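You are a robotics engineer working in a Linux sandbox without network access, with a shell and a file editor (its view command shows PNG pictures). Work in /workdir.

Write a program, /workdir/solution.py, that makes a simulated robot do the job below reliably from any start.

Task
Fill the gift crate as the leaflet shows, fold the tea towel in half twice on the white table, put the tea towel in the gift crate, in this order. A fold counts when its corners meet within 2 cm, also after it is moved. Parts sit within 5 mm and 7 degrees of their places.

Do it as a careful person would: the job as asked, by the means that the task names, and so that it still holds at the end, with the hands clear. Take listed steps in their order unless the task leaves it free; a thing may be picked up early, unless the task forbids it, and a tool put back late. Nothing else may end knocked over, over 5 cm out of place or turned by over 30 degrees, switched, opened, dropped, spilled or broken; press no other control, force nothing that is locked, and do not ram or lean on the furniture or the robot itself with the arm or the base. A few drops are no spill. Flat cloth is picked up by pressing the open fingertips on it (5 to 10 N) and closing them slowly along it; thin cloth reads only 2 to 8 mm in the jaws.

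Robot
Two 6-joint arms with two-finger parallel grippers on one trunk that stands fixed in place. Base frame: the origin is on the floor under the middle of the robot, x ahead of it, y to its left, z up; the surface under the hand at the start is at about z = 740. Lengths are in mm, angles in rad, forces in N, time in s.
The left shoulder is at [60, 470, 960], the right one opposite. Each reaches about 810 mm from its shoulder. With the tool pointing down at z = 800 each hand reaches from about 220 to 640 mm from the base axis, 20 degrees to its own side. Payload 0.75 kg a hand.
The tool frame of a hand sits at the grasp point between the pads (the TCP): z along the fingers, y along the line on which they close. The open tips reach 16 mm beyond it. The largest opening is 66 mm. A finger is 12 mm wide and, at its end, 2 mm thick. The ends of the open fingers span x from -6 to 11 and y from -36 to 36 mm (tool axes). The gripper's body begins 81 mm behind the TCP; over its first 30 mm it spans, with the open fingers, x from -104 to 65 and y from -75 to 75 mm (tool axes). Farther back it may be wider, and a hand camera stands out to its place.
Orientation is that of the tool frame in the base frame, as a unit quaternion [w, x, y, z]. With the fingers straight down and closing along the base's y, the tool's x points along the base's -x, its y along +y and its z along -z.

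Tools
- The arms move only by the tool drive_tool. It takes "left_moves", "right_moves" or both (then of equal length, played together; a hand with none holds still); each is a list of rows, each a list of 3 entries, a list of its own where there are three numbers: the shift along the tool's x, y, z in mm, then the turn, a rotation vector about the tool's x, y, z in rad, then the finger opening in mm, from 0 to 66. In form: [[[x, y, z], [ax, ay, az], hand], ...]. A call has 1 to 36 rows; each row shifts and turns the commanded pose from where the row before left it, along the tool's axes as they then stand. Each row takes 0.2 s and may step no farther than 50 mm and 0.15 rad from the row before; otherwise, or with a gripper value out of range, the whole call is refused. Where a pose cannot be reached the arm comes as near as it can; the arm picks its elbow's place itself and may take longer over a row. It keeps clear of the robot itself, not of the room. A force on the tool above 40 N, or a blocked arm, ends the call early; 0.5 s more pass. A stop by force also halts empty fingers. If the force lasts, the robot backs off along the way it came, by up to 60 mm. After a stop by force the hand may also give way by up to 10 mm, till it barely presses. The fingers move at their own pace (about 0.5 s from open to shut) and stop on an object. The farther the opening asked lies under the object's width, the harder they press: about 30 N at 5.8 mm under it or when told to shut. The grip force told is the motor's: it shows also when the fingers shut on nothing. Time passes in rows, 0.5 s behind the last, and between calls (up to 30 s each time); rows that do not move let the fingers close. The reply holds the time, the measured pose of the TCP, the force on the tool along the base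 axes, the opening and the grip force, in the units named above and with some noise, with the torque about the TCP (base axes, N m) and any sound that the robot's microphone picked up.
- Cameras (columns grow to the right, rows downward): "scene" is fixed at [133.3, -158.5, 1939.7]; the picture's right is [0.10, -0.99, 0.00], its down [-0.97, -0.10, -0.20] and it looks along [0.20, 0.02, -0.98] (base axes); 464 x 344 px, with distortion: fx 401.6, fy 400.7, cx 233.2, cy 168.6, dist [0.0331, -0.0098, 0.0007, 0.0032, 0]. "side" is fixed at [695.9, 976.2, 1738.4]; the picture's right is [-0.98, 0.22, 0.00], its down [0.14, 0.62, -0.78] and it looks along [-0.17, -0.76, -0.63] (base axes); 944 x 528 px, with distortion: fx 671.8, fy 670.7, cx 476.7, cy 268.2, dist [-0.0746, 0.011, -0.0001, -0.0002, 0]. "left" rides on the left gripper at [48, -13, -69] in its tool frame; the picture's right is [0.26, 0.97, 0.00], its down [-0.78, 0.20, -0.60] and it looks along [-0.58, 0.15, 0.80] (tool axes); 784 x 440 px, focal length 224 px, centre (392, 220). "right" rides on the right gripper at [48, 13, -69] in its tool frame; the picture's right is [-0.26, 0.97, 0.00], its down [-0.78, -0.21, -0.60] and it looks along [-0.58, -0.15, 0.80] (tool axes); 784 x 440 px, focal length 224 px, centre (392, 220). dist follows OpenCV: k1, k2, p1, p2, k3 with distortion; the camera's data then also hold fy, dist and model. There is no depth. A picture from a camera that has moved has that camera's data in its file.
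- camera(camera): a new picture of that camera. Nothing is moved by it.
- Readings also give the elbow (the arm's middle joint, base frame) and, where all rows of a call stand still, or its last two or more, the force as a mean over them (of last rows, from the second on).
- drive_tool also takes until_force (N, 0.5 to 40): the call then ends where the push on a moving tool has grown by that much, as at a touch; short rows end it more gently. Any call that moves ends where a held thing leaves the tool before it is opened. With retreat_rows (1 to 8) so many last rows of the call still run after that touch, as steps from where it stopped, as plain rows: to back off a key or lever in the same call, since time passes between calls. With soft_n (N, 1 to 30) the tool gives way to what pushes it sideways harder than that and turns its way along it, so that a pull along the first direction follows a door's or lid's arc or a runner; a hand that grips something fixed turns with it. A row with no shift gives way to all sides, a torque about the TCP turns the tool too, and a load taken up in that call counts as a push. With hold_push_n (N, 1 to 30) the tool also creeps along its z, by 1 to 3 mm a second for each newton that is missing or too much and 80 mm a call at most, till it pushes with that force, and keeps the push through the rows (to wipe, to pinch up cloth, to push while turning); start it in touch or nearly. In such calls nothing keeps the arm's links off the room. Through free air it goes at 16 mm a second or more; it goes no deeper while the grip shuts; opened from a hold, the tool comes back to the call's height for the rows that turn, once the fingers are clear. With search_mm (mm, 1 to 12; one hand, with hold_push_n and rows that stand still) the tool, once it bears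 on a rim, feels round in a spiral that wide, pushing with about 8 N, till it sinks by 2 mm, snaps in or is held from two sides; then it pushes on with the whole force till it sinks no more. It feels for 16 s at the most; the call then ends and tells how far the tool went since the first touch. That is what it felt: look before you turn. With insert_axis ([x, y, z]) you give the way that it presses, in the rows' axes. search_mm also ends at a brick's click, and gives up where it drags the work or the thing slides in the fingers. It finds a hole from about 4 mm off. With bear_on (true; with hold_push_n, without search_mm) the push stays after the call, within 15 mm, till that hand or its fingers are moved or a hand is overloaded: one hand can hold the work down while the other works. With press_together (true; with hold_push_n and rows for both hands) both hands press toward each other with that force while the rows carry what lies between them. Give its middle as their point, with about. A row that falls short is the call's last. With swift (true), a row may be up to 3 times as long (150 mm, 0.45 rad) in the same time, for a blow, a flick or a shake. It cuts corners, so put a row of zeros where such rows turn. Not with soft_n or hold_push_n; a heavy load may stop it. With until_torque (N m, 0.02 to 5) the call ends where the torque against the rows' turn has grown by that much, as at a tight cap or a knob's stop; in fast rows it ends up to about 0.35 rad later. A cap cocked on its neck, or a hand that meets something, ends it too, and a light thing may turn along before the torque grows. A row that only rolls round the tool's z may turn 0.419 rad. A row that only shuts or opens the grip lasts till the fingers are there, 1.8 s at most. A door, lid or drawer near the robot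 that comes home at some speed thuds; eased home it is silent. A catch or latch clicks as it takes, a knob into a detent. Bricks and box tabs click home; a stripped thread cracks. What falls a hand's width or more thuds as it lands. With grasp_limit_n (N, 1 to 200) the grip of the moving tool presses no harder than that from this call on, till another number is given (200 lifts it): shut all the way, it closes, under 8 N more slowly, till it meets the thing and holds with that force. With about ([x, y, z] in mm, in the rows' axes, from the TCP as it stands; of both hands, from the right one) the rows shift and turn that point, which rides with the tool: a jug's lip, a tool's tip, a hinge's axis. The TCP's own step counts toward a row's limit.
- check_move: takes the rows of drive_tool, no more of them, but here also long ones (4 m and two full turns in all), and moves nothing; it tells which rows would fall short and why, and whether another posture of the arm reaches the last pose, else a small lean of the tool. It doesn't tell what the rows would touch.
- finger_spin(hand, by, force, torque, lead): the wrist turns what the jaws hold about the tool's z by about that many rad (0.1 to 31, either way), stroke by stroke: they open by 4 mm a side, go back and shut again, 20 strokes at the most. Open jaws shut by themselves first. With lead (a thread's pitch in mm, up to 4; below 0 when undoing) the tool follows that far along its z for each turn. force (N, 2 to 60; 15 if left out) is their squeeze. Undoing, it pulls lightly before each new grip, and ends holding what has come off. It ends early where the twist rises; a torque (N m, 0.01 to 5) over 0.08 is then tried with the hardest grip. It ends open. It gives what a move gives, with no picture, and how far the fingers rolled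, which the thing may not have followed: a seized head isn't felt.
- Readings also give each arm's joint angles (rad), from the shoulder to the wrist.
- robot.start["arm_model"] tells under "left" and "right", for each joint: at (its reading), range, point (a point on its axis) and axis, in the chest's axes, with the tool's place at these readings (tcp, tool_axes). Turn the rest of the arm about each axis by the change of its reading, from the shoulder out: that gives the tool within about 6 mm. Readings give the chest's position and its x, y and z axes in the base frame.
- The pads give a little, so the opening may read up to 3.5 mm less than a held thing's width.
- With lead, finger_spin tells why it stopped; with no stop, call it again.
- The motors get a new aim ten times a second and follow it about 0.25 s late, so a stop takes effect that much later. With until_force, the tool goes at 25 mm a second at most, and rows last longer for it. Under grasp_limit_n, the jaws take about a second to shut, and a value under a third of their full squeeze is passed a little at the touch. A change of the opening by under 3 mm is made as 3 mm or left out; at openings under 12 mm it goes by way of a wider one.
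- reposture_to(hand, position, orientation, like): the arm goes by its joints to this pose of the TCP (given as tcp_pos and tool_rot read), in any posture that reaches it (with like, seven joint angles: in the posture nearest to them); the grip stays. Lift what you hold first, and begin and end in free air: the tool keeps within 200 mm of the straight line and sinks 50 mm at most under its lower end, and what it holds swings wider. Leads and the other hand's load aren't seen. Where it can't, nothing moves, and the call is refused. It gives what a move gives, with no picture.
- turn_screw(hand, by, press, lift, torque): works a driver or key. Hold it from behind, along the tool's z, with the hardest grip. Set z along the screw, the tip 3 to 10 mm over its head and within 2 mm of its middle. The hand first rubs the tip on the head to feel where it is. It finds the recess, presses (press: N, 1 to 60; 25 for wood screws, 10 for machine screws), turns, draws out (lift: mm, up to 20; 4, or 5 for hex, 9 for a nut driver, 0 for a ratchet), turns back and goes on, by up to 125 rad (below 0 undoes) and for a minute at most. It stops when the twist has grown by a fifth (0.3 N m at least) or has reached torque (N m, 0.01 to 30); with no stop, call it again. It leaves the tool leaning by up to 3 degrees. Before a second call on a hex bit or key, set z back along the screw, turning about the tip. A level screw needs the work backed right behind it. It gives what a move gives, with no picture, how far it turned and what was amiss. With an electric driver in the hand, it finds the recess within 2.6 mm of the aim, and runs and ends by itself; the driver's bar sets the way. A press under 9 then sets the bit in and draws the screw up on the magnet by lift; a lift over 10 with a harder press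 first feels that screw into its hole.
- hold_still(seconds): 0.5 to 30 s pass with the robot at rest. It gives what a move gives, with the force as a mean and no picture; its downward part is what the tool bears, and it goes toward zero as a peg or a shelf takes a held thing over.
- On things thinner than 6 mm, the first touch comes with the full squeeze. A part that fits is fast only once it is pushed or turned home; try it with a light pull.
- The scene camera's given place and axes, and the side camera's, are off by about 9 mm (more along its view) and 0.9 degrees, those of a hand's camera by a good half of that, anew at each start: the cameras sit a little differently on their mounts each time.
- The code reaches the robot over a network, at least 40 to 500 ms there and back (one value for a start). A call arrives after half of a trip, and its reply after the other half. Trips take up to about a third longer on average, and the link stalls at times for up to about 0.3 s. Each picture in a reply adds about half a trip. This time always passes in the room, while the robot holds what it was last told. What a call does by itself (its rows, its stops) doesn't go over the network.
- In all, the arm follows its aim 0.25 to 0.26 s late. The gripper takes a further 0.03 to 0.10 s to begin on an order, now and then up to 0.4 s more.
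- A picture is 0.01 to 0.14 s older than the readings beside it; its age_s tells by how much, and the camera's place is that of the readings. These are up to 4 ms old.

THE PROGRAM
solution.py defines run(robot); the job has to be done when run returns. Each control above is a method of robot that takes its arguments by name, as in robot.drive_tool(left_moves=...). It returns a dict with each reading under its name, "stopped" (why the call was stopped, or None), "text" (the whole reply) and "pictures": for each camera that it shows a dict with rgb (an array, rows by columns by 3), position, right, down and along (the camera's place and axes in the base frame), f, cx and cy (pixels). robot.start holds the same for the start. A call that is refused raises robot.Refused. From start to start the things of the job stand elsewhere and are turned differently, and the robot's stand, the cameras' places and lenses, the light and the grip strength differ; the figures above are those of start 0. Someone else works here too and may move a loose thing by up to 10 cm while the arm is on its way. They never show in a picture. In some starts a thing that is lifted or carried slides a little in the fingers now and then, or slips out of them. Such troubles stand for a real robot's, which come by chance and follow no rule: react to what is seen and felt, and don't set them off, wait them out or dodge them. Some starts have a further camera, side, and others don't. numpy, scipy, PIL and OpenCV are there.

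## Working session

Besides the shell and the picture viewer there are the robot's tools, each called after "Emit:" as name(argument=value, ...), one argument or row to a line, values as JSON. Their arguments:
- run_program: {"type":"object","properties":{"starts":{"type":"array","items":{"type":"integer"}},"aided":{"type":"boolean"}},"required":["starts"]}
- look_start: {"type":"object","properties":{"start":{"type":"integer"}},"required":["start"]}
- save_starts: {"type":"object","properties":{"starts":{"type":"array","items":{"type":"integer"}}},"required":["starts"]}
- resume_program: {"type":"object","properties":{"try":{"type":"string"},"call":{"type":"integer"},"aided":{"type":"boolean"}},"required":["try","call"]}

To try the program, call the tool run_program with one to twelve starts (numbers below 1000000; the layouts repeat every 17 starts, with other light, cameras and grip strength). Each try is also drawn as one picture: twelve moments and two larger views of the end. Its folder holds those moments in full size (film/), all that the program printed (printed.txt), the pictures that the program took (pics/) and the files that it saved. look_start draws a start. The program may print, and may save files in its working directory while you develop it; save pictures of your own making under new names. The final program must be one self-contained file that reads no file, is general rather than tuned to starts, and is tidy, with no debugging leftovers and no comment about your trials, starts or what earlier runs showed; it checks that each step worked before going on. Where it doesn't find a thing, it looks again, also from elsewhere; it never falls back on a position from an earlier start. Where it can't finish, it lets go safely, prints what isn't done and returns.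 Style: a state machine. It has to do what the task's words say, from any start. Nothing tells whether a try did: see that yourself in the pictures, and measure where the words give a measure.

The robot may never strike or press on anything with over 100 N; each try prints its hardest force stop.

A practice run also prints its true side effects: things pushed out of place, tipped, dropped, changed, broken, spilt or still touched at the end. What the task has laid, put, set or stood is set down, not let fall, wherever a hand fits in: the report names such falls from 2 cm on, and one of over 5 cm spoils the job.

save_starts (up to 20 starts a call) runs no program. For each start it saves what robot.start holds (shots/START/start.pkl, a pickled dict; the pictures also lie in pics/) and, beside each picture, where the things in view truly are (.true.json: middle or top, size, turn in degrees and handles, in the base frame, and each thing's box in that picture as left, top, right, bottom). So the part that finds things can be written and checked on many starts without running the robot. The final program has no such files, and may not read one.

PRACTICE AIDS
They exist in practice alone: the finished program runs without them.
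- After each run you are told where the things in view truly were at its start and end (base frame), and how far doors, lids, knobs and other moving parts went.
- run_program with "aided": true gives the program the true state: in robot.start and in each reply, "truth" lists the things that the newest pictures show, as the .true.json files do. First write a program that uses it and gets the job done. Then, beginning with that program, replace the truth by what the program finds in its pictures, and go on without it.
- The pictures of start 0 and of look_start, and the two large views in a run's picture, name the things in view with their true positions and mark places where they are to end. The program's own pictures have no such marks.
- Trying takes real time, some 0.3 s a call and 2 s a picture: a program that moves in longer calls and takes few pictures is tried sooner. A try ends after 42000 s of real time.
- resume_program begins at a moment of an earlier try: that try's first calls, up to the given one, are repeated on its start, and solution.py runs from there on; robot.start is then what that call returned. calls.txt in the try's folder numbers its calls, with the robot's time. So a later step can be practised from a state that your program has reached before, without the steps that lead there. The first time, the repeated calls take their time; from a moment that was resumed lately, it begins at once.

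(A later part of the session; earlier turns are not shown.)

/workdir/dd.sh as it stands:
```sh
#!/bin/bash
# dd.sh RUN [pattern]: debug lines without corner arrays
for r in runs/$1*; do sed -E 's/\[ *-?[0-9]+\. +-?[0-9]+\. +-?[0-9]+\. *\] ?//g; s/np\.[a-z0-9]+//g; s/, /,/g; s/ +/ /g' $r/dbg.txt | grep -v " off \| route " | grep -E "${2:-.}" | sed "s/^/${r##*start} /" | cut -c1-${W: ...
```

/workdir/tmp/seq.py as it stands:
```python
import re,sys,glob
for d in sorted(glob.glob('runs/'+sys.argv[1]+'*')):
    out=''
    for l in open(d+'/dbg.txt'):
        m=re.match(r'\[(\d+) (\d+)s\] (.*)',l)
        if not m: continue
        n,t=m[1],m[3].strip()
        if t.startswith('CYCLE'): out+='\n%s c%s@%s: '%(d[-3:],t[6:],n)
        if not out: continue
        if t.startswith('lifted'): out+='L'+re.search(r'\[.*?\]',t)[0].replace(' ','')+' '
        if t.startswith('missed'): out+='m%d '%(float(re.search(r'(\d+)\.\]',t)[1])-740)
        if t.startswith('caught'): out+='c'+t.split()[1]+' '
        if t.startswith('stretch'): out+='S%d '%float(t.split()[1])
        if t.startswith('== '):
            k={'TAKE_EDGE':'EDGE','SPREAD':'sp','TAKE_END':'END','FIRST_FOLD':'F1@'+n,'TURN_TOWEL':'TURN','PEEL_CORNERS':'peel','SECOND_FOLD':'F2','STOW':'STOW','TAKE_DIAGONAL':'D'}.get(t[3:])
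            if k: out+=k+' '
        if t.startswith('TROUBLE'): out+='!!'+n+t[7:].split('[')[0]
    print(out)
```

```bash
cd /workdir; python tmp/seq.py 064_
```

```text
416 c1@313: L[3.1] D c0.0 m219 c1.9 S462 EDGE L[2.2] S268 sp END L[2.2,2.2] sp F1@405 L[0.0,2.4] L[1.9] sp D c1.9 S462 EDGE L[2.2] S234 sp END L[1.9,2.2] sp F1@519 TURN peel L[2.9] L[2.6] F2 L[4.3] STOW !!664 CHECK_STOWED the corners do not meet 
416 c2@671: L[2.9] L[4.3] D m260 m287 c1.2 S229 D m275 c1.0 m136 c1.9 S447 EDGE L[2.2] S256 sp END L[1.9,2.2] sp F1@811 TURN peel L[2.9] L[3.4] F2 !!912 CHECK_SECOND the corners do not meet 
416 c3@919: L[2.4] D m260 m289 c1.9 !!951 TAKE_DIAGONAL it has left the fingers 
416 c4@958: L[3.1] D c1.4 S430 D c1.9 S459 EDGE L[2.2] S257 sp END L[2.2,2.2] sp F1@1057 L[2.2,2.4] sp END L[2.2,1.9] sp END L[2.2,2.2] sp F1@1135 L[2.4,1.9] sp END L[2.2,1.9] sp END L[2.2,2.2] sp F1@1215 L[1.9,2.2] sp END L[2.4,2.2] sp END L[2.2,2.2] sp F1@1296 L[3.1,2.2] sp D m260 c2.6 S318 D m260 c2.2 S324 D m260 c2.4 S314 D m260 c1.9 S357 D !!1431 TAKE_DIAGONAL the fingers do not catch it 

417 c1@292: L[2.8] D c1.7 S438 EDGE L[1.9] S231 sp END L[2.2,2.4] sp F1@367 L[0.0,2.6] L[2.4] sp D c1.8 S456 EDGE L[0.0] L[2.1] S220 D c0.0 m222 c1.7 S458 EDGE L[2.1] S235 sp D c1.7 S461 EDGE L[2.1] S263 sp END L[2.1,2.0] sp F1@597 L[2.1,2.2] sp END L[2.1,2.2] sp F1@656 TURN peel L[3.1] L[3.9] F2 L[4.6] STOW !!789 CHECK_STOWED again 
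417 c2@796: L[2.6] L[2.6] D m260 m260 c2.0 !!844 TAKE_DIAGONAL it has left the fingers 
417 c3@851: L[0.0] L[2.0] D m284 c1.7 S337 D c1.7 S457 EDGE L[2.1] S273 sp D c1.7 S457 EDGE L[2.2] S259 sp D c1.6 S459 EDGE L[0.0] L[2.0] S243 sp END L[2.1,2.1] sp F1@1068 TURN peel L[2.8] L[4.2] F2 L[6.4] STOW 

419 c1@383: L[3.0] D m230 m92 c1.9 S440 EDGE L[1.5] S248 sp END L[2.2,1.9] sp F1@472 L[1.9,2.6] sp D c1.9 S444 EDGE L[1.9] S234 sp END L[1.9,1.9] sp F1@578 TURN peel L[3.0] L[4.4] F2 !!680 CHECK_SECOND the corners do not meet 
419 c2@687: L[3.0] D m260 m260 c4.1 S178 D m260 m260 m310 c2.6 S182 D m260 m260 m265 c3.3 S173 D m260 m260 m287 c2.6 S201 D !!811 TAKE_DIAGONAL the fingers do not catch it 
419 c3@818: L[1.5] D c1.9 S432 EDGE L[0.0] L[2.2] S255 sp END L[2.6,1.9] sp F1@906 L[1.9,4.8] sp D c1.9 S460 EDGE L[1.9] S266 sp END L[2.2,2.2] sp F1@1012 TURN peel L[3.3] L[3.3] F2 L[4.8] STOW !!1140 CHECK_STOWED the corners do not meet 

421 c1@403: L[3.1] D c1.6 S454 EDGE L[2.2] S262 sp END L[2.2,1.9] sp F1@481 TURN peel L[4.3] L[4.3] F2 !!576 CHECK_SECOND the corners do not meet 
421 c2@583: L[3.1] D m260 m260 c4.3 S200 D m260 m260 c1.9 S280 D m260 c4.7 S343 D m260 m264 c2.2 S318 D !!695 TAKE_DIAGONAL the fingers do not catch it 
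421 c3@702: L[2.5] D m260 c1.9 S296 D m294 c0.9 m114 c1.9 S392 D c1.9 S456 EDGE L[1.9] S254 sp D m171 m180 c1.6 S455 EDGE L[1.9] S229 sp END L[1.9,2.2] sp F1@907 L[2.2,3.1] sp END L[1.9,2.2] sp END L[1.9,1.9] sp END L[2.2,2.2] sp F1@1008 TURN peel L[4.7] L[4.0] F2 L[7.1] STOW 

423 c1@316: L[2.6] D c1.9 S452 EDGE L[1.9] S241 sp END L[2.2,1.9] sp END L[2.2,1.9] sp F1@411 L[2.2,0.0] L[2.6] sp END L[1.9,1.9] sp F1@479 L[0.0,3.0] L[2.6] sp END L[1.9,2.2] sp F1@546 L[1.9,2.2] sp END L[2.6,1.9] sp F1@603 TURN peel L[5.2] L[3.3] F2 L[3.7] STOW !!740 CHECK_STOWED the corners do not meet 
423 c2@747: L[2.2] L[3.0] D m260 m260 c2.2 S213 D m260 c1.9 S370 D c1.9 S460 EDGE L[2.2] S270 sp D c7.4 S452 EDGE L[2.2] !!914 TAKE_EDGE it has left the fingers 
423 c3@921: L[3.0] D c0.0 m173 c1.9 S453 D c1.1 S457 EDGE L[2.2] S215 D c0.0 m191 c1.9 S456 EDGE L[2.2] S255 sp D c1.9 S457 EDGE L[1.9] S233 sp END L[1.9,2.2] sp F1@1134 TURN peel L[3.3] L[4.4] F2 !!1230 CHECK_SECOND the corners do not meet 

425 c1@274: L[5.0] D m185 c1.5 S453 EDGE L[2.1] S217 D c1.6 S458 EDGE L[2.3] S244 sp END L[1.4,2.2] sp F1@399 L[2.3,2.2] sp END L[2.0,2.0] sp F1@458 TURN peel L[4.5] L[4.3] F2 !!553 CHECK_SECOND the corners do not meet 
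425 c2@560: L[8.4] D m87 m87 m88 m89 m88 m88 !!602 TAKE_DIAGONAL the fingers do not catch it 
425 c3@610: L[4.7] D m89 m88 m89 m85 m87 m87 !!652 TAKE_DIAGONAL the fingers do not catch it 
425 c4@660: L[2.2] D m85 m279 m221 m140 c1.5 S384 D c1.6 S463 EDGE L[1.9] S246 sp END L[2.0,2.1] sp F1@779 L[2.3,2.1] sp END L[2.1,2.1] sp F1@838 L[2.0,2.0] sp END L[2.4,2.0] sp F1@895 TURN peel L[3.0] L[4.2] F2 !!990 CHECK_SECOND the corners do not meet 

426 c1@336: L[2.9] D c0.0 m210 c1.6 S455 EDGE L[1.9] S236 sp END L[2.2,1.9] sp F1@423 L[1.6,3.5] sp D c1.9 S454 EDGE L[2.2] S235 sp END L[2.2,2.6] sp F1@530 L[2.2,2.6] sp D c1.6 S459 EDGE L[1.9] S268 sp END L[2.2,2.6] sp F1@637 L[2.2,3.2] sp D c1.6 S455 EDGE L[2.2] S236 sp END L[1.9,2.2] sp END L[2.2,2.2] sp F1@764 TURN peel L[3.2] L[2.9] F2 L[3.8] STOW !!891 CHECK_STOWED the corners do not meet 
426 c2@898: L[1.9] L[3.8] D m294 c1.9 S345 D c2.2 S459 EDGE L[2.6] S229 sp END L[2.2,2.6] sp F1@1014 L[2.2,2.6] sp D m260 c1.6 S331 D m260 c1.6 S375 D c0.0 m196 c0.0 m176 c0.0 m152 c0.0 m184 c0.0 m159 c0.0 m179 !!1186 TAKE_DIAGONAL the fingers do not catch it 

428 c1@366: L[3.7] D c1.9 S451 EDGE L[1.4] S254 sp END L[2.0,2.0] sp F1@445 L[0.0,2.7] L[2.6] sp END L[2.0,2.2] sp F1@512 L[2.0,3.2] sp D c1.9 S458 EDGE L[1.9] S255 sp END L[2.0,2.0] sp F1@617 TURN peel L[2.4] !!671 CLAMP_CORNERS the fingers do not hold two flat layers 
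428 c2@679: L[2.0] D c2.2 S388 D c1.9 S461 EDGE L[2.0] S251 sp END L[2.0,2.0] sp F1@775 TURN peel L[2.7] L[4.1] F2 L[3.6] STOW !!912 CHECK_STOWED again 
428 c3@919: L[2.7] L[7.5] D m260 m260 m274 c2.2 S171 D m260 c1.9 S392 D m222 m159 c0.0 m160 m181 c0.0 m164 m178 !!1065 TAKE_DIAGONAL the fingers do not catch it 

429 c1@296: L[3.3] D c1.8 S455 EDGE L[2.1] S264 sp END L[2.1,2.1] sp F1@376 L[1.8,3.0] sp D c0.0 m205 c1.8 S456 EDGE L[0.0] L[1.8] S250 sp D m284 m98 c2.1 S424 EDGE L[2.1] S276 sp D c0.6 m169 c1.8 S448 EDGE L[2.1] S261 sp END L[2.1,2.1] sp F1@624 L[2.1,2.1] sp END L[2.1,2.1] sp F1@682 TURN peel L[4.2] L[3.6] F2 L[5.1] STOW !!808 CHECK_STOWED again 
429 c2@815: L[2.1] L[2.1] D m260 m281 m177 c1.8 S271 D m292 m133 c1.8 S370 D m261 c1.8 S451 EDGE !!948 TAKE_EDGE the hands cannot get there 

430 c1@395: L[2.4] D c1.6 S451 EDGE L[2.0] S236 sp END L[2.0,2.4] sp F1@474 TURN peel L[2.8] L[4.4] F2 L[3.2] STOW !!626 CHECK_STOWED the corners do not meet 
430 c2@633: L[2.8] L[2.8] D m260 m260 m266 c4.0 S167 D m260 m260 m272 c2.8 S200 D m260 m260 m283 c2.4 S219 D m260 c8.4 S336 D !!774 TAKE_DIAGONAL the fingers do not catch it 
430 c3@781: L[4.0] D m217 c1.6 S455 D c1.6 S455 EDGE L[2.4] S232 sp END L[2.0,2.0] sp F1@887 TURN peel L[4.4] L[3.6] F2 !!987 CHECK_SECOND the corners do not meet 
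430 c4@994: L[3.6] D m260 m289 c3.2 S249 D c0.0 m252 c2.4 S409 EDGE L[2.0] S270 sp D m228 c1.6 S459 EDGE L[2.0] S236 sp END L[2.0,2.0] sp F1@1168 TURN peel L[2.8] L[6.4] F2 L[6.4] STOW 

431 c1@344: L[3.0] D c1.6 S448 EDGE L[1.9] S239 sp END L[2.4,2.0] sp F1@421 TURN peel L[3.8] L[3.9] F2 !!517 CHECK_SECOND the corners do not meet 
431 c2@524: L[3.6] D m260 m260 c0.0 m230 c2.5 S228 D m260 m294 c2.5 S213 D m260 c0.0 m156 c1.8 S352 D c7.7 !!657 TAKE_DIAGONAL it has left the fingers 
431 c3@664: L[2.7] D c1.9 S424 EDGE L[2.0] S269 sp D c1.8 S459 EDGE L[1.9] S212 D m185 c0.0 m159 m166 m192 c1.6 S456 EDGE L[2.3] S255 sp END L[2.1,2.3] sp END L[1.9,2.1] sp F1@893 TURN peel L[3.3] L[3.2] F2 !!995 CHECK_SECOND the corners do not meet 
431 c4@1002: L[2.1] D m260 m290 c2.0 S252 D m260 c2.3 S342 D m260 c7.5 !!1085 TAKE_DIAGONAL it has left the fingers 

432 c1@291: L[3.0] D c1.6 S454 EDGE L[1.9] S265 sp END L[1.9,2.1] sp F1@370 TURN peel L[5.0] L[5.1] F2 L[3.1] STOW !!514 CHECK_STOWED again 
432 c2@521: L[4.3] L[2.2] D m85 m86 m86 m85 m87 m85 !!580 TAKE_DIAGONAL the fingers do not catch it 
432 c3@588: L[5.1] D m85 m86 m84 m86 m84 m284 !!628 TAKE_DIAGONAL the fingers do not catch it 
432 c4@635: L[4.3] D m86 m85 m85 m86 m86 m86 !!677 TAKE_DIAGONAL the fingers do not catch it 
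432 c5@685: L[5.2] D m86 m86 m86 m85 m85 m85 !!727 TAKE_DIAGONAL the fingers do not catch it 
432 c6@735: L[3.3] D m86 m86 m85 m85 m87 m85 !!777 TAKE_DIAGONAL the fingers do not catch it 
432 c7@785: L[1.9] D c0.0 m225 c1.8 S418 D c1.9 S461 EDGE L[2.5] S230 sp D c1.9 S459 EDGE L[2.2] S255 sp D c1.8 S455 EDGE L[2.4] S230 sp D m197 c1.8 S454 EDGE L[2.2] S257 sp !!1028 SPREAD it does not lie flat 
```

```bash
cd /workdir; W=200 ./dd.sh 064_ 'CLAMPED|CHECK2|REJECT|ACCEPTED' | cut -c1-200
```

```text
416 [574 788s] CLAMPED [2.2,43.9] (285,2,1) (279,16,2) (-9,4,22) (3,5,13) left (-6,14,1) right (-12,-1,9)
416 [621 859s] CHECK2 0.08 9 5.8 7 true (0,4,1) (7,-10,4) (0,-9,5) (3,-1,12) L2 (-10,12,3) L3 (-3,12,4) L4 (-4,4,11) max 15
416 [632 882s] CHECK2 0.08 12 6.2 6 true (1,4,1) (7,-10,4) (2,-7,6) (4,0,13) L2 (-2,15,3) L3 (3,11,5) L4 (-1,5,12) max 15
416 [664 923s] CHECK2 0.1 6 9.2 8 true (-1,0,9) (-3,0,11) (-11,1,14) (-2,0,21) L2 (2,-1,2) L3 (10,-3,5) L4 (1,-1,12) max 12
416 [664 923s] REJECT the corners do not meet L2 (2,-1,2) L3 (10,-3,5) L4 (1,-1,12) max 12
416 [864 1246s] CLAMPED [2.2,43.9] (286,0,1) (281,14,1) (-4,-1,30) (0,2,19) left (-5,14,0) right (-4,-3,11)
416 [912 1318s] CHECK2 0.1 14 12.2 11 true (-14,18,2) (-10,3,3) (-4,-2,1) (4,-2,15) L2 (-9,12,1) L3 (-17,14,-1) L4 (-24,11,13) max 29
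416 [912 1318s] REJECT the corners do not meet L2 (-9,12,1) L3 (-17,14,-1) L4 (-24,11,13) max 29
417 [711 1033s] CLAMPED [2.2,44.1] (286,1,4) (286,-4,12) (-1,5,28) (-1,7,18) left (1,-5,8) right (0,-2,10)
417 [758 1103s] CHECK2 0.13 10 3.2 7 true (8,-9,5) (6,-4,10) (5,-2,11) (0,1,20) L2 (2,-4,5) L3 (3,-6,6) L4 (9,-9,15) max 19
417 [789 1143s] CHECK2 0.13 3 2.2 4 true (0,-4,11) (-2,0,16) (-4,2,17) (-1,1,21) L2 (3,-4,5) L3 (5,-5,6) L4 (2,-5,10) max 11
417 [789 1143s] ACCEPTED L2 (3,-4,5) L3 (5,-5,6) L4 (2,-5,10) max 11 [array([1.5,0.5,0. ,0. ,0. ]),array([ 1.8,-0.5,-0.5,-8. , 0. ]),array([ 0. , 1.2,-0.5,-2. , 0. ]),array([ 2.1, 1.3, -0.5,-48. , 0. 
417 [1121 1702s] CLAMPED [2.4,43.8] (280,9,7) (272,6,13) (-1,-2,20) (-6,4,14) left (-8,-2,6) right (5,-6,6)
417 [1167 1771s] CHECK2 0.09 1 -0.3 1 true (7,0,5) (11,1,8) (13,-3,9) (3,-1,13) L2 (-4,-1,3) L3 (-6,2,4) L4 (4,1,8) max 10
417 [1198 1817s] CHECK2 0.1 1 0.8 2 true (-4,6,12) (-1,7,15) (1,3,15) (0,0,18) L2 (-2,-1,3) L3 (-6,2,3) L4 (-5,5,6) max 9
417 [1198 1817s] ACCEPTED L2 (-2,-1,3) L3 (-6,2,3) L4 (-5,5,6) max 9 [array([1.5,0.5,0. ,0. ,0. ]),array([ 1.8,-0.5,-0.5,-8. , 0. ]),array([ 0. , 1.2,-0.5,-2. , 0. ]),array([ 2.1, 1.3, -0.5,-48. , 0. 
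419 [633 1046s] CLAMPED [2.2,43.7] (283,8,1) (284,12,2) (-4,6,16) (9,5,7) left (1,4,1) right (-13,1,9)
419 [680 1128s] CHECK2 0.23 2 1.8 4 true (8,1,1) (7,-4,2) (-2,2,5) (0,2,14) L2 (0,5,1) L3 (10,1,4) L4 (8,0,13) max 15
419 [680 1128s] REJECT the corners do not meet L2 (0,5,1) L3 (10,1,4) L4 (8,0,13) max 15
419 [1067 1839s] CLAMPED [2.2,44.4] (295,-5,3) (289,-2,3) (0,-5,17) (8,3,27) left (-7,3,0) right (-8,-8,-10)
419 [1109 1918s] CHECK2 0.08 3 4.7 7 true (-1,1,4) (6,-3,4) (-6,9,13) (-2,3,12) L2 (-7,4,0) L3 (5,-8,9) L4 (1,-2,8) max 19
419 [1140 1971s] CHECK2 0.33 4 10.5 9 true (-4,8,10) (1,8,11) (-10,16,24) (0,4,17) L2 (-5,0,1) L3 (7,-7,14) L4 (-5,4,7) max 19
419 [1140 1971s] REJECT the corners do not meet L2 (-5,0,1) L3 (7,-7,14) L4 (-5,4,7) max 19
421 [534 665s] CLAMPED [2.2,44.3] (281,3,1) (275,7,2) (-7,-2,9) (18,0,2) left (-6,4,1) right (-25,-2,7)
421 [576 736s] CHECK2 0.2 5 6.0 8 true (7,-2,2) (13,-9,3) (3,-5,4) (1,3,20) L2 (-6,6,1) L3 (4,3,2) L4 (6,-5,18) max 23
421 [576 736s] REJECT the corners do not meet L2 (-6,6,1) L3 (4,3,2) L4 (6,-5,18) max 23
421 [1062 1504s] CLAMPED [2.5,43.7] (286,0,1) (283,-1,3) (-3,-5,14) (9,-2,5) left (-3,-1,2) right (-12,-3,9)
421 [1104 1571s] CHECK2 0.12 4 2.2 6 true (6,-5,1) (8,-4,3) (2,-3,6) (-1,3,18) L2 (-2,-1,2) L3 (4,-2,5) L4 (7,-8,17) max 20
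421 [1135 1612s] CHECK2 0.13 6 2.7 5 true (8,-3,8) (4,3,8) (-1,2,12) (3,3,23) L2 (5,-5,0) L3 (10,-4,4) L4 (6,-5,15) max 16
421 [1135 1612s] ACCEPTED L2 (5,-5,0) L3 (10,-4,4) L4 (6,-5,15) max 16 [array([-0.8, 0. , 0. , 0. , 0. ]),array([-0.5,-0.4,-0.5,45. , 0. ]),array([ -0. , 1.6, -0.5,-90. , 0. ]),array([ 0.5, 2.7,-0.5, 
423 [656 1139s] CLAMPED [2.2,44.0] (296,5,2) (294,2,10) (3,5,26) (10,6,10) left (-2,-3,8) right (-7,-1,16)
423 [698 1218s] CHECK2 0.09 5 4.3 5 true (-10,-1,2) (-9,2,3) (-4,-6,3) (-5,2,16) L2 (-1,-3,1) L3 (-6,5,1) L4 (-5,-3,14) max 15
423 [709 1247s] CHECK2 0.1 6 4.3 6 true (-5,7,2) (-3,10,4) (2,1,4) (2,8,16) L2 (3,-2,2) L3 (-5,-7,2) L4 (2,-7,14) max 15
423 [740 1297s] CHECK2 0.26 16 16.2 12 true (-15,6,9) (-14,8,11) (-4,-6,12) (5,6,25) L2 (2,-1,2) L3 (-10,-12,3) L4 (3,-20,16) max 25
423 [740 1297s] REJECT the corners do not meet L2 (2,-1,2) L3 (-10,-12,3) L4 (3,-20,16) max 25
423 [1188 2127s] CLAMPED [2.2,44.4] (300,-4,4) (295,3,4) (15,8,33) (9,5,25) left (-5,7,0) right (6,3,8)
423 [1230 2207s] CHECK2 0.23 5 5.2 8 true (-13,10,3) (-10,2,3) (0,-5,3) (-5,0,16) L2 (-4,8,0) L3 (-14,14,0) L4 (-9,9,13) max 19
423 [1230 2207s] REJECT the corners do not meet L2 (-4,8,0) L3 (-14,14,0) L4 (-9,9,13) max 19
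425 [511 916s] CLAMPED [2.2,44.5] (293,3,2) (289,2,9) (2,4,20) (4,4,20) left (-4,-1,7) right (-2,0,0)
425 [553 999s] CHECK2 0.11 4 32.4 14 true (-1,-31,1) (3,-29,6) (1,-33,8) (2,-33,11) L2 (-4,-2,5) L3 (-2,2,7) L4 (-3,2,10) max 10
425 [553 999s] REJECT the corners do not meet L2 (-4,-2,5) L3 (-2,2,7) L4 (-3,2,10) max 10
425 [948 1777s] CLAMPED [2.2,44.0] (294,-3,6) (285,-6,8) (7,6,32) (6,8,29) left (-8,-3,2) right (1,-2,3)
425 [990 1864s] CHECK2 0.12 10 31.9 12 true (-7,-24,4) (-2,-22,4) (1,-35,4) (1,-34,11) L2 (-5,-2,0) L3 (-10,10,0) L4 (-9,9,7) max 14
425 [990 1864s] REJECT the corners do not meet L2 (-5,-2,0) L3 (-10,10,0) L4 (-9,9,7) max 14
426 [818 1192s] CLAMPED [2.2,44.2] (295,3,3) (291,0,10) (3,-4,35) (9,-2,35) left (-4,-3,7) right (-6,-2,0)
426 [860 1260s] CHECK2 0.13 2 0.5 6 true (-6,5,3) (-4,6,6) (-2,3,8) (0,4,9) L2 (-2,-2,3) L3 (-4,1,5) L4 (-6,0,6) max 8
426 [891 1300s] CHECK2 0.18 5 2.2 2 true (-11,6,9) (-11,7,15) (-10,4,17) (-1,4,17) L2 (0,-1,6) L3 (-1,2,8) L4 (-10,1,8) max 12
426 [891 1300s] REJECT the corners do not meet L2 (0,-1,6) L3 (-1,2,8) L4 (-10,1,8) max 12
428 [671 956s] CLAMPED [3.7,44.4] (284,3,8) (276,4,7) (13,-51,3) (24,-38,6) left (-8,2,-1) right (-12,-13,-3)
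428 [671 956s] REJECT the fingers do not hold two flat layers left (-8,2,-1) right (-12,-13,-3)
428 [828 1228s] CLAMPED [2.0,43.7] (288,1,1) (291,-3,10) (55,-56,4) (5,4,27) left (3,-4,9) right (50,-60,-23)
428 [870 1297s] CHECK2 0.08 1 1.0 3 true (4,-2,2) (2,-1,6) (62,58,6) (-2,1,7) L2 (2,-1,4) L3 (-49,-67,4) L4 (6,-2,5) max 85
428 [881 1322s] CHECK2 0.11 1 -0.1 2 true (6,0,2) (4,3,8) (63,60,5) (2,3,10) L2 (3,2,6) L3 (58,-59,3) L4 (3,4,8) max 83
428 [912 1364s] CHECK2 0.16 3 5.7 2 true (1,-2,8) (-2,-1,13) (51,61,10) (1,0,14) L2 (0,3,5) L3 (72,-37,2) L4 (2,0,6) max 82
428 [912 1364s] ACCEPTED L2 (0,3,5) L3 (72,-37,2) L4 (2,0,6) max 82 [array([-1.,-1., 0., 0., 0.]),array([ 1.7, -2.6, -0.5,-84. , 0. ]),array([-2.8,-0.6,-0.5,69. , 0. ]),array([-2.2, 0.4,-0.5,54. , 0. 
429 [735 1234s] CLAMPED [2.1,44.1] (290,3,4) (289,-2,8) (-1,1,29) (2,8,24) left (-1,-5,4) right (-3,-7,5)
429 [777 1314s] CHECK2 0.08 5 0.3 9 true (6,-4,3) (7,-1,5) (3,3,5) (-2,1,10) L2 (-1,-3,2) L3 (3,-7,2) L4 (8,-5,7) max 11
429 [808 1361s] CHECK2 0.17 7 0.7 8 true (2,4,8) (2,9,12) (-4,10,12) (3,4,17) L2 (1,-5,4) L3 (7,-5,4) L4 (-1,0,9) max 10
429 [808 1361s] ACCEPTED L2 (1,-5,4) L3 (7,-5,4) L4 (-1,0,9) max 10 [array([1.6,0. ,0. ,0. ,0. ]),array([-0.2, 0.1,-0.5,50. , 0. ]),array([ 1.5, 1.2,-0.5, 1. , 0. ]),array([ 0. , 1.4,-0.5,54. , 0. ]),
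430 [536 700s] CLAMPED [2.4,44.0] (279,5,1) (283,6,2) (-9,2,25) (-12,-3,19) left (4,1,1) right (3,5,6)
430 [583 770s] CHECK2 0.1 8 3.7 6 true (9,-5,1) (6,-6,3) (5,-2,7) (3,2,15) L2 (3,1,2) L3 (4,-3,6) L4 (7,-6,14) max 16
430 [594 795s] CHECK2 0.12 6 2.8 3 true (9,-7,1) (5,-8,3) (4,-3,7) (5,-2,17) L2 (-1,4,2) L3 (4,5,6) L4 (5,4,16) max 17
430 [626 838s] CHECK2 0.2 8 9.1 9 true (-2,-12,7) (-5,-12,9) (-4,-7,17) (7,-1,24) L2 (0,3,2) L3 (5,2,10) L4 (11,-9,17) max 22
430 [626 838s] REJECT the corners do not meet L2 (0,3,2) L3 (5,2,10) L4 (11,-9,17) max 22
430 [940 1336s] CLAMPED [2.4,43.6] (283,3,3) (283,-2,16) (-3,-3,27) (-2,-2,12) left (0,-5,13) right (-1,-1,15)
430 [987 1406s] CHECK2 0.13 28 34.4 10 true (-22,-13,3) (-25,-10,6) (-22,-9,8) (-28,-1,18) L2 (3,-3,3) L3 (0,-4,5) L4 (6,-12,15) max 20
430 [987 1406s] REJECT the corners do not meet L2 (3,-3,3) L3 (0,-4,5) L4 (6,-12,15) max 20
430 [1221 1774s] CLAMPED [2.4,43.6] (292,-8,4) (291,-3,4) (1,0,27) (3,1,26) left (-2,5,0) right (-2,-1,1)
430 [1265 1845s] CHECK2 0.09 2 0.3 4 true (2,5,3) (5,0,5) (4,-2,10) (2,1,15) L2 (-3,5,2) L3 (-2,7,7) L4 (0,4,12) max 12
430 [1276 1870s] CHECK2 0.08 2 0.6 4 true (2,3,3) (4,-3,4) (3,-5,10) (2,-1,14) L2 (-6,-2,1) L3 (-8,0,7) L4 (-4,0,11) max 11
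430 [1307 1912s] CHECK2 0.13 7 6.8 6 true (-5,4,13) (-2,-1,13) (-1,-2,24) (6,-1,23) L2 (-5,-4,0) L3 (-5,-5,11) L4 (-3,-12,10) max 15
430 [1307 1912s] ACCEPTED L2 (-5,-4,0) L3 (-5,-5,11) L4 (-3,-12,10) max 15 [array([ 1. ,-0.7, 0. , 0. , 0. ]),array([ 0.6, -1. , -0.5,-17. , 0. ]),array([ 0.6, 1.3,-0.5,68. , 0. ]),array([ -0.9, -1.3,
431 [475 625s] CLAMPED [2.3,43.8] (294,5,1) (291,6,3) (10,-15,38) (2,-8,24) left (-3,1,2) right (8,-7,14)
431 [517 693s] CHECK2 0.09 17 5.3 8 true (3,-14,2) (6,-14,3) (2,-9,5) (-6,-2,7) L2 (-3,0,1) L3 (1,-5,3) L4 (9,-12,5) max 17
431 [517 693s] REJECT the corners do not meet L2 (-3,0,1) L3 (1,-5,3) L4 (9,-12,5) max 17
431 [947 1351s] CLAMPED [2.2,44.3] (293,3,3) (291,4,4) (6,-13,38) (6,-6,18) left (-2,1,1) right (1,-7,20)
431 [995 1421s] CHECK2 0.09 11 9.6 7 true (-5,-7,2) (-3,-9,3) (-6,-10,4) (-7,-2,10) L2 (-3,2,1) L3 (0,3,2) L4 (2,-5,8) max 11
431 [995 1421s] REJECT the corners do not meet L2 (-3,2,1) L3 (0,3,2) L4 (2,-5,8) max 11
432 [424 598s] CLAMPED [2.2,43.9] (295,-2,1) (296,0,3) (6,0,25) (6,1,21) left (1,2,2) right (0,-1,4)
432 [471 669s] CHECK2 0.1 2 0.6 4 true (-2,5,1) (-2,2,3) (-1,2,8) (-6,6,13) L2 (0,3,2) L3 (-1,3,7) L4 (4,0,12) max 12
432 [482 694s] CHECK2 0.11 1 -0.1 3 true (5,10,1) (4,8,3) (5,7,8) (3,9,11) L2 (-2,1,2) L3 (-3,0,7) L4 (-1,2,10) max 10
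432 [514 736s] CHECK2 0.11 3 5.3 6 true (-8,25,9) (9,7,7) (-2,5,12) (2,6,13) L2 (-17,-18,-2) L3 (-19,-7,3) L4 (-18,-11,4) max 24
432 [514 736s] ACCEPTED L2 (-17,-18,-2) L3 (-19,-7,3) L4 (-18,-11,4) max 24 [array([2. ,0.4,0. ,0. ,0. ]),array([ 0.7, 1.9,-0.5,59. , 0. ]),array([-0.3,-1.4,-0.5,72. , 0. ]),array([ 2.3, 0.6, -0.5,-16
```

```bash
cd /workdir; awk '$1+0>=770 && $1+0<=872' runs/064_start428/dbg.txt | grep -v -E 'STOP|wedged|aim|drew' | cut -c1-230 | head -70
```

```text
(no output)
```

```bash
cd /workdir; cat dd.sh; grep -E '^\[(7[7-9][0-9]|8[0-7][0-9]) ' runs/064_start428/dbg.txt | grep -v -E 'STOP|wedged|aim|drew' | cut -c1-230 | head -70; ls runs/064_start428/im | awk -F_ '$1>=805 && $1<=872' | tr '\n' ' '
```

```text
#!/bin/bash
# dd.sh RUN [pattern]: debug lines without corner arrays
for r in runs/$1*; do sed -E 's/\[ *-?[0-9]+\. +-?[0-9]+\. +-?[0-9]+\. *\] ?//g; s/np\.[a-z0-9]+//g; s/, /,/g; s/ +/ /g' $r/dbg.txt | grep -v " off \| route " | grep -E "${2:-.}" | sed "s/^/${r##*start} /" | cut -c1-${W:-230}; done
[770 1126s] == SPREAD
[775 1137s]   laid 275.0 178.67 -38.0
[775 1137s]   corner None True [360. 156.] -47 10 true [-2.  0.  1.]
[775 1137s]   corner None True [ 341. -133.] 41 6 true [-2.  1.  1.]
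[775 1137s] == FIRST_FOLD
[775 1137s] F1 order 1 2 3 0
[778 1142s]   corner left False [360. 156.] -48 2 true [-2. -0.  1.]
[778 1142s]   checks left 0.21 true [2. 1. 1.]
[779 1142s]   corner right False [ 341. -137.] 42 4 true [-2.  5.  1.]
[779 1142s]   checks right 0.09 true [-2.  4.  1.]
[780 1144s]    off [ 4.1 -7.4  7.9 -0.9 -1.2 -0.3] [ 4.   3.7  7.8  1.3 -1.2 -0.1]
[784 1150s]   opened [ 1.8 -1.   5.2 -0.3 -0.3 -0.3] [ 4.   2.7  4.2  0.7 -0.4 -0.1] [ 339. -133.  741.] [357. 158. 741.] [368. 160. 754.] [ 353. -130.  747.] [15, 17, 291, 290, 294, 288]
[787 1152s] F1 unpinched left (11, 1, 13) right (14, 3, 4)
[790 1158s]   patted 0.0 0.0 [ 336. -135.  741.] [355. 158. 741.] [358. 161. 747.] [ 340. -132.  748.] left (3, 3, 6) right (4, 3, 7)
[790 1158s] == CHECK_FIRST
[793 1164s]   corner left True [357. 163.] -50 5 true [-2. -5.  1.]
[793 1164s] CHECK1 left 0.07 [2. 5.] [1. 8.] left (3, 3, 6) right (4, 3, 7)
[796 1170s]   corner right True [ 339. -135.] 40 4 true [-3.  0.  1.]
[796 1170s] CHECK1 right 0.1 [2. 5.] [-2.  0.] left (3, 3, 6) right (4, 3, 7)
[798 1173s] FOLDED [216. 301.] [ 336. -135.  741.] [355. 158. 741.] [358. 161. 747.] [ 340. -132.  748.] left (3, 3, 6) right (4, 3, 7)
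[798 1173s] == TURN_TOWEL
[798 1173s]   shove 1.32 0.38 60
[801 1180s]    off [ 3.1 -7.6  9.7 -1.1 -0.8 -0.1] [ 0.4  2.9 10.8  0.9 -0.5 -0.4]
[803 1189s] SHOVED [300.  69. 741.] [592.  69. 741.] [596.  64. 750.] [304.  65. 747.] left (4, -5, 9) right (4, -4, 6)
[805 1191s]   corner left True [300.  69.] -46 3 true [-0.  0.  1.]
[807 1193s]   corner right True [ 301. -139.] 44 1 true [  3. 204.   7.]
[807 1193s] == PEEL_CORNERS
[809 1196s] FLAT [66.0, 66.0] (295, -3, 1) (299, -8, 10) (7, -6, 7) (3, -2, 1) left (4, -5, 9) right (4, -4, 6)
[811 1200s]    off [ 2.7  5.9 12.8  1.5 -0.8 -0.2]
[813 1205s]   pressed (2.7, 33.1, array([-5.,  7., -1.]), 11) [319.  51. 765.] [584.  73. 741.] [587.  69. 750.] [326.  64. 777.]
[816 1208s]   lifted [2.7] [335.  51. 794.] [584.  73. 741.] [587.  69. 750.] [354.  60. 801.]
[819 1214s]    off [ 2.3 -7.6  8.5 -1.  -0.9 -0.3]
[822 1215s] LIFTED 0.0 [66.0, 2.7] (288, 1, 1) (291, -3, 10) (81, -15, 86) (57, -20, 78) left (3, -4, 9) right (24, 5, 8)
[822 1215s] == CLAMP_CORNERS
[826 1222s] DROPPED [66.0, 43.7] (288, 1, 1) (291, -3, 10) (71, -55, 17) (15, 8, 27) left (3, -4, 9) right (56, -63, -10)
[828 1228s] CLAMPED [2.0, 43.7] (288, 1, 1) (291, -3, 10) (55, -56, 4) (5, 4, 27) left (3, -4, 9) right (50, -60, -23)
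[830 1230s]   clamp 213 25.88 -31.0 true (np.float64(22.0), np.float64(-34.0), np.float64(5.0)) (np.float64(-27.0), np.float64(29.0), np.float64(-12.0))
[832 1232s]   corner right True [ 289. -122.] 39 4 true [ 63. 137.   4.]
[834 1235s]    off [ 1.4  5.7  7.8  1.2 -0.7 -0.4]
[836 1240s]   pressed (5.1, 23.6, array([-2.,  5., -1.]), 9) [302.  73. 771.] [585.  69. 741.] [588.  64. 750.] [353.  14. 748.]
[839 1242s]   lifted [4.1] [301.  69. 775.] [585.  69. 741.] [588.  64. 750.] [353.  14. 749.]
[840 1242s] SPINE 136.7 [2.0, 4.1] (288, -3, 1) (291, -8, 10) (56, -57, 9) (4, -2, 35) left (3, -5, 9) right (52, -55, -26)
[840 1242s] == SECOND_FOLD
[842 1247s] RAISED [2.0, 4.1] (202, 16, 1) (206, 12, 9) (14, -57, 84) (-31, -8, 135) left (4, -4, 8) right (45, -49, -51)
[843 1247s]   corner None True [501.  78.] -132 13 true [-2. 10.  1.]
[843 1247s]   corner None True [ 517. -117.] 141 7 true [-14. 201.   9.]
[843 1247s] F2 dist [222, 217]
[845 1255s]   corner left True [500.  89.] -127 2 true [-3. -0.  1.]
[846 1255s]   corner right True [ 524. -120.] 139 3 true [-92. 136.   5.]
[847 1255s] HOVER [2.0, 4.1] (-1, 9, 1) (3, 5, 9) (-71, -58, 5) (-16, -19, 55) L2 (4, -4, 8) L3 (-65, -73, 4) L4 (-13, -29, 54) max 97
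[848 1257s]    off [ 1.3 -3.4  3.5 -0.2 -0.6 -0.3] [ 1.7  2.1  1.6  0.4 -0.1  0.3]
[850 1258s] set [2.0, 4.1] (0, -2, 1) (3, -7, 9) (-60, -63, 6) (-1, -16, 41) L2 (3, -4, 8) L3 (-53, -67, 5) L4 (0, -14, 40) max 85
[851 1258s]   corner left True [500.  89.] -129 1 true [-3.  0.  1.]
[852 1258s]   corner right True [ 525. -118.] 141 3 true [-81. 140.   5.]
[853 1258s] SET [ 0.02 -0.6   0.  ] [2.0, 4.1] (0, -2, 1) (3, -7, 9) (-61, -63, 5) (-2, -16, 41) L2 (3, -4, 8) L3 (-54, -67, 4) L4 (-1, -14, 40) max 86
[856 1269s]   patted 0.0 [497.  86. 766.] [496.  90. 741.] [499.  87. 750.] [444.  25. 745.] L2 (3, -3, 9) L3 (-52, -65, 4) L4 (1, -4, 25) max 83
[858 1272s] LEFT OFF [13.9, 0.0] (-1, 1, 1) (1, -1, 8) (-59, -58, 5) (2, -1, 10) L2 (3, -2, 7) L3 (-50, -65, 4) L4 (4, -1, 9) max 83
[858 1272s] == SMOOTH_CORNERS
[862 1284s]   patted 0.0 [499.  91. 750.] [495.  92. 741.] [498.  90. 748.] [445.  27. 745.] L2 (3, -2, 7) L3 (-50, -65, 4) L4 (4, -1, 9) max 83
[864 1287s]    off [ 2.4 -5.7 10.  -0.7 -0.9  0.1]
[866 1291s] IRON (-3, 5, 2) (-1, 3, 6) (-60, -56, 6) (3, 2, 7) L2 (2, -1, 4) L3 (-49, -67, 4) L4 (6, -2, 5) max 85
[866 1291s] == CHECK_SECOND
[868 1294s] FOLDED [149. 214.] [499.  93. 747.] [493.  95. 742.] [495.  94. 746.] [444.  28. 746.] L2 (2, -1, 4) L3 (-49, -67, 4) L4 (6, -2, 5) max 85
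[870 1297s]   corner left True [500.  93.] -128 3 true [-1.  0.  7.]
[870 1297s] CHECK2 0.08 1 1.0 3 true (4, -2, 2) (2, -1, 6) (62, 58, 6) (-2, 1, 7) L2 (2, -1, 4) L3 (-49, -67, 4) L4 (6, -2, 5) max 85
[870 1297s] == TAKE_FOLDED
[872 1300s]   follow [-0.4 -3.2  0.1 -1.5  0.  -0.2]
[872 1300s]   shove 0.45 0.53 34.98
[875 1308s]    off [ 0.6 -6.8 13.5 -1.1 -0.8 -0. ] [ 3.3  6.8 10.1  1.3 -0.6 -0.4]
[877 1316s] SHOVED [351.  50. 750.] [348.  46. 742.] [351.  48. 748.] [406. -13. 745.] L2 (3, 2, 6) L3 (58, -59, 3) L4 (3, 4, 8) max 83
805_left.png 807_right.png 809_scene.png 816_right.png 821_left.png 822_scene.png 826_left.png 828_left.png 830_right.png 832_right.png 839_right.png 840_scene.png 842_left.png 843_scene.png 845_left.png 846_right.png 847_scene.png 850_scene.png 851_left.png 852_right.png 853_scene.png 856_right.png 858_left.png 862_left.png 868_scene.png 870_left.png 872_scene.png 
```

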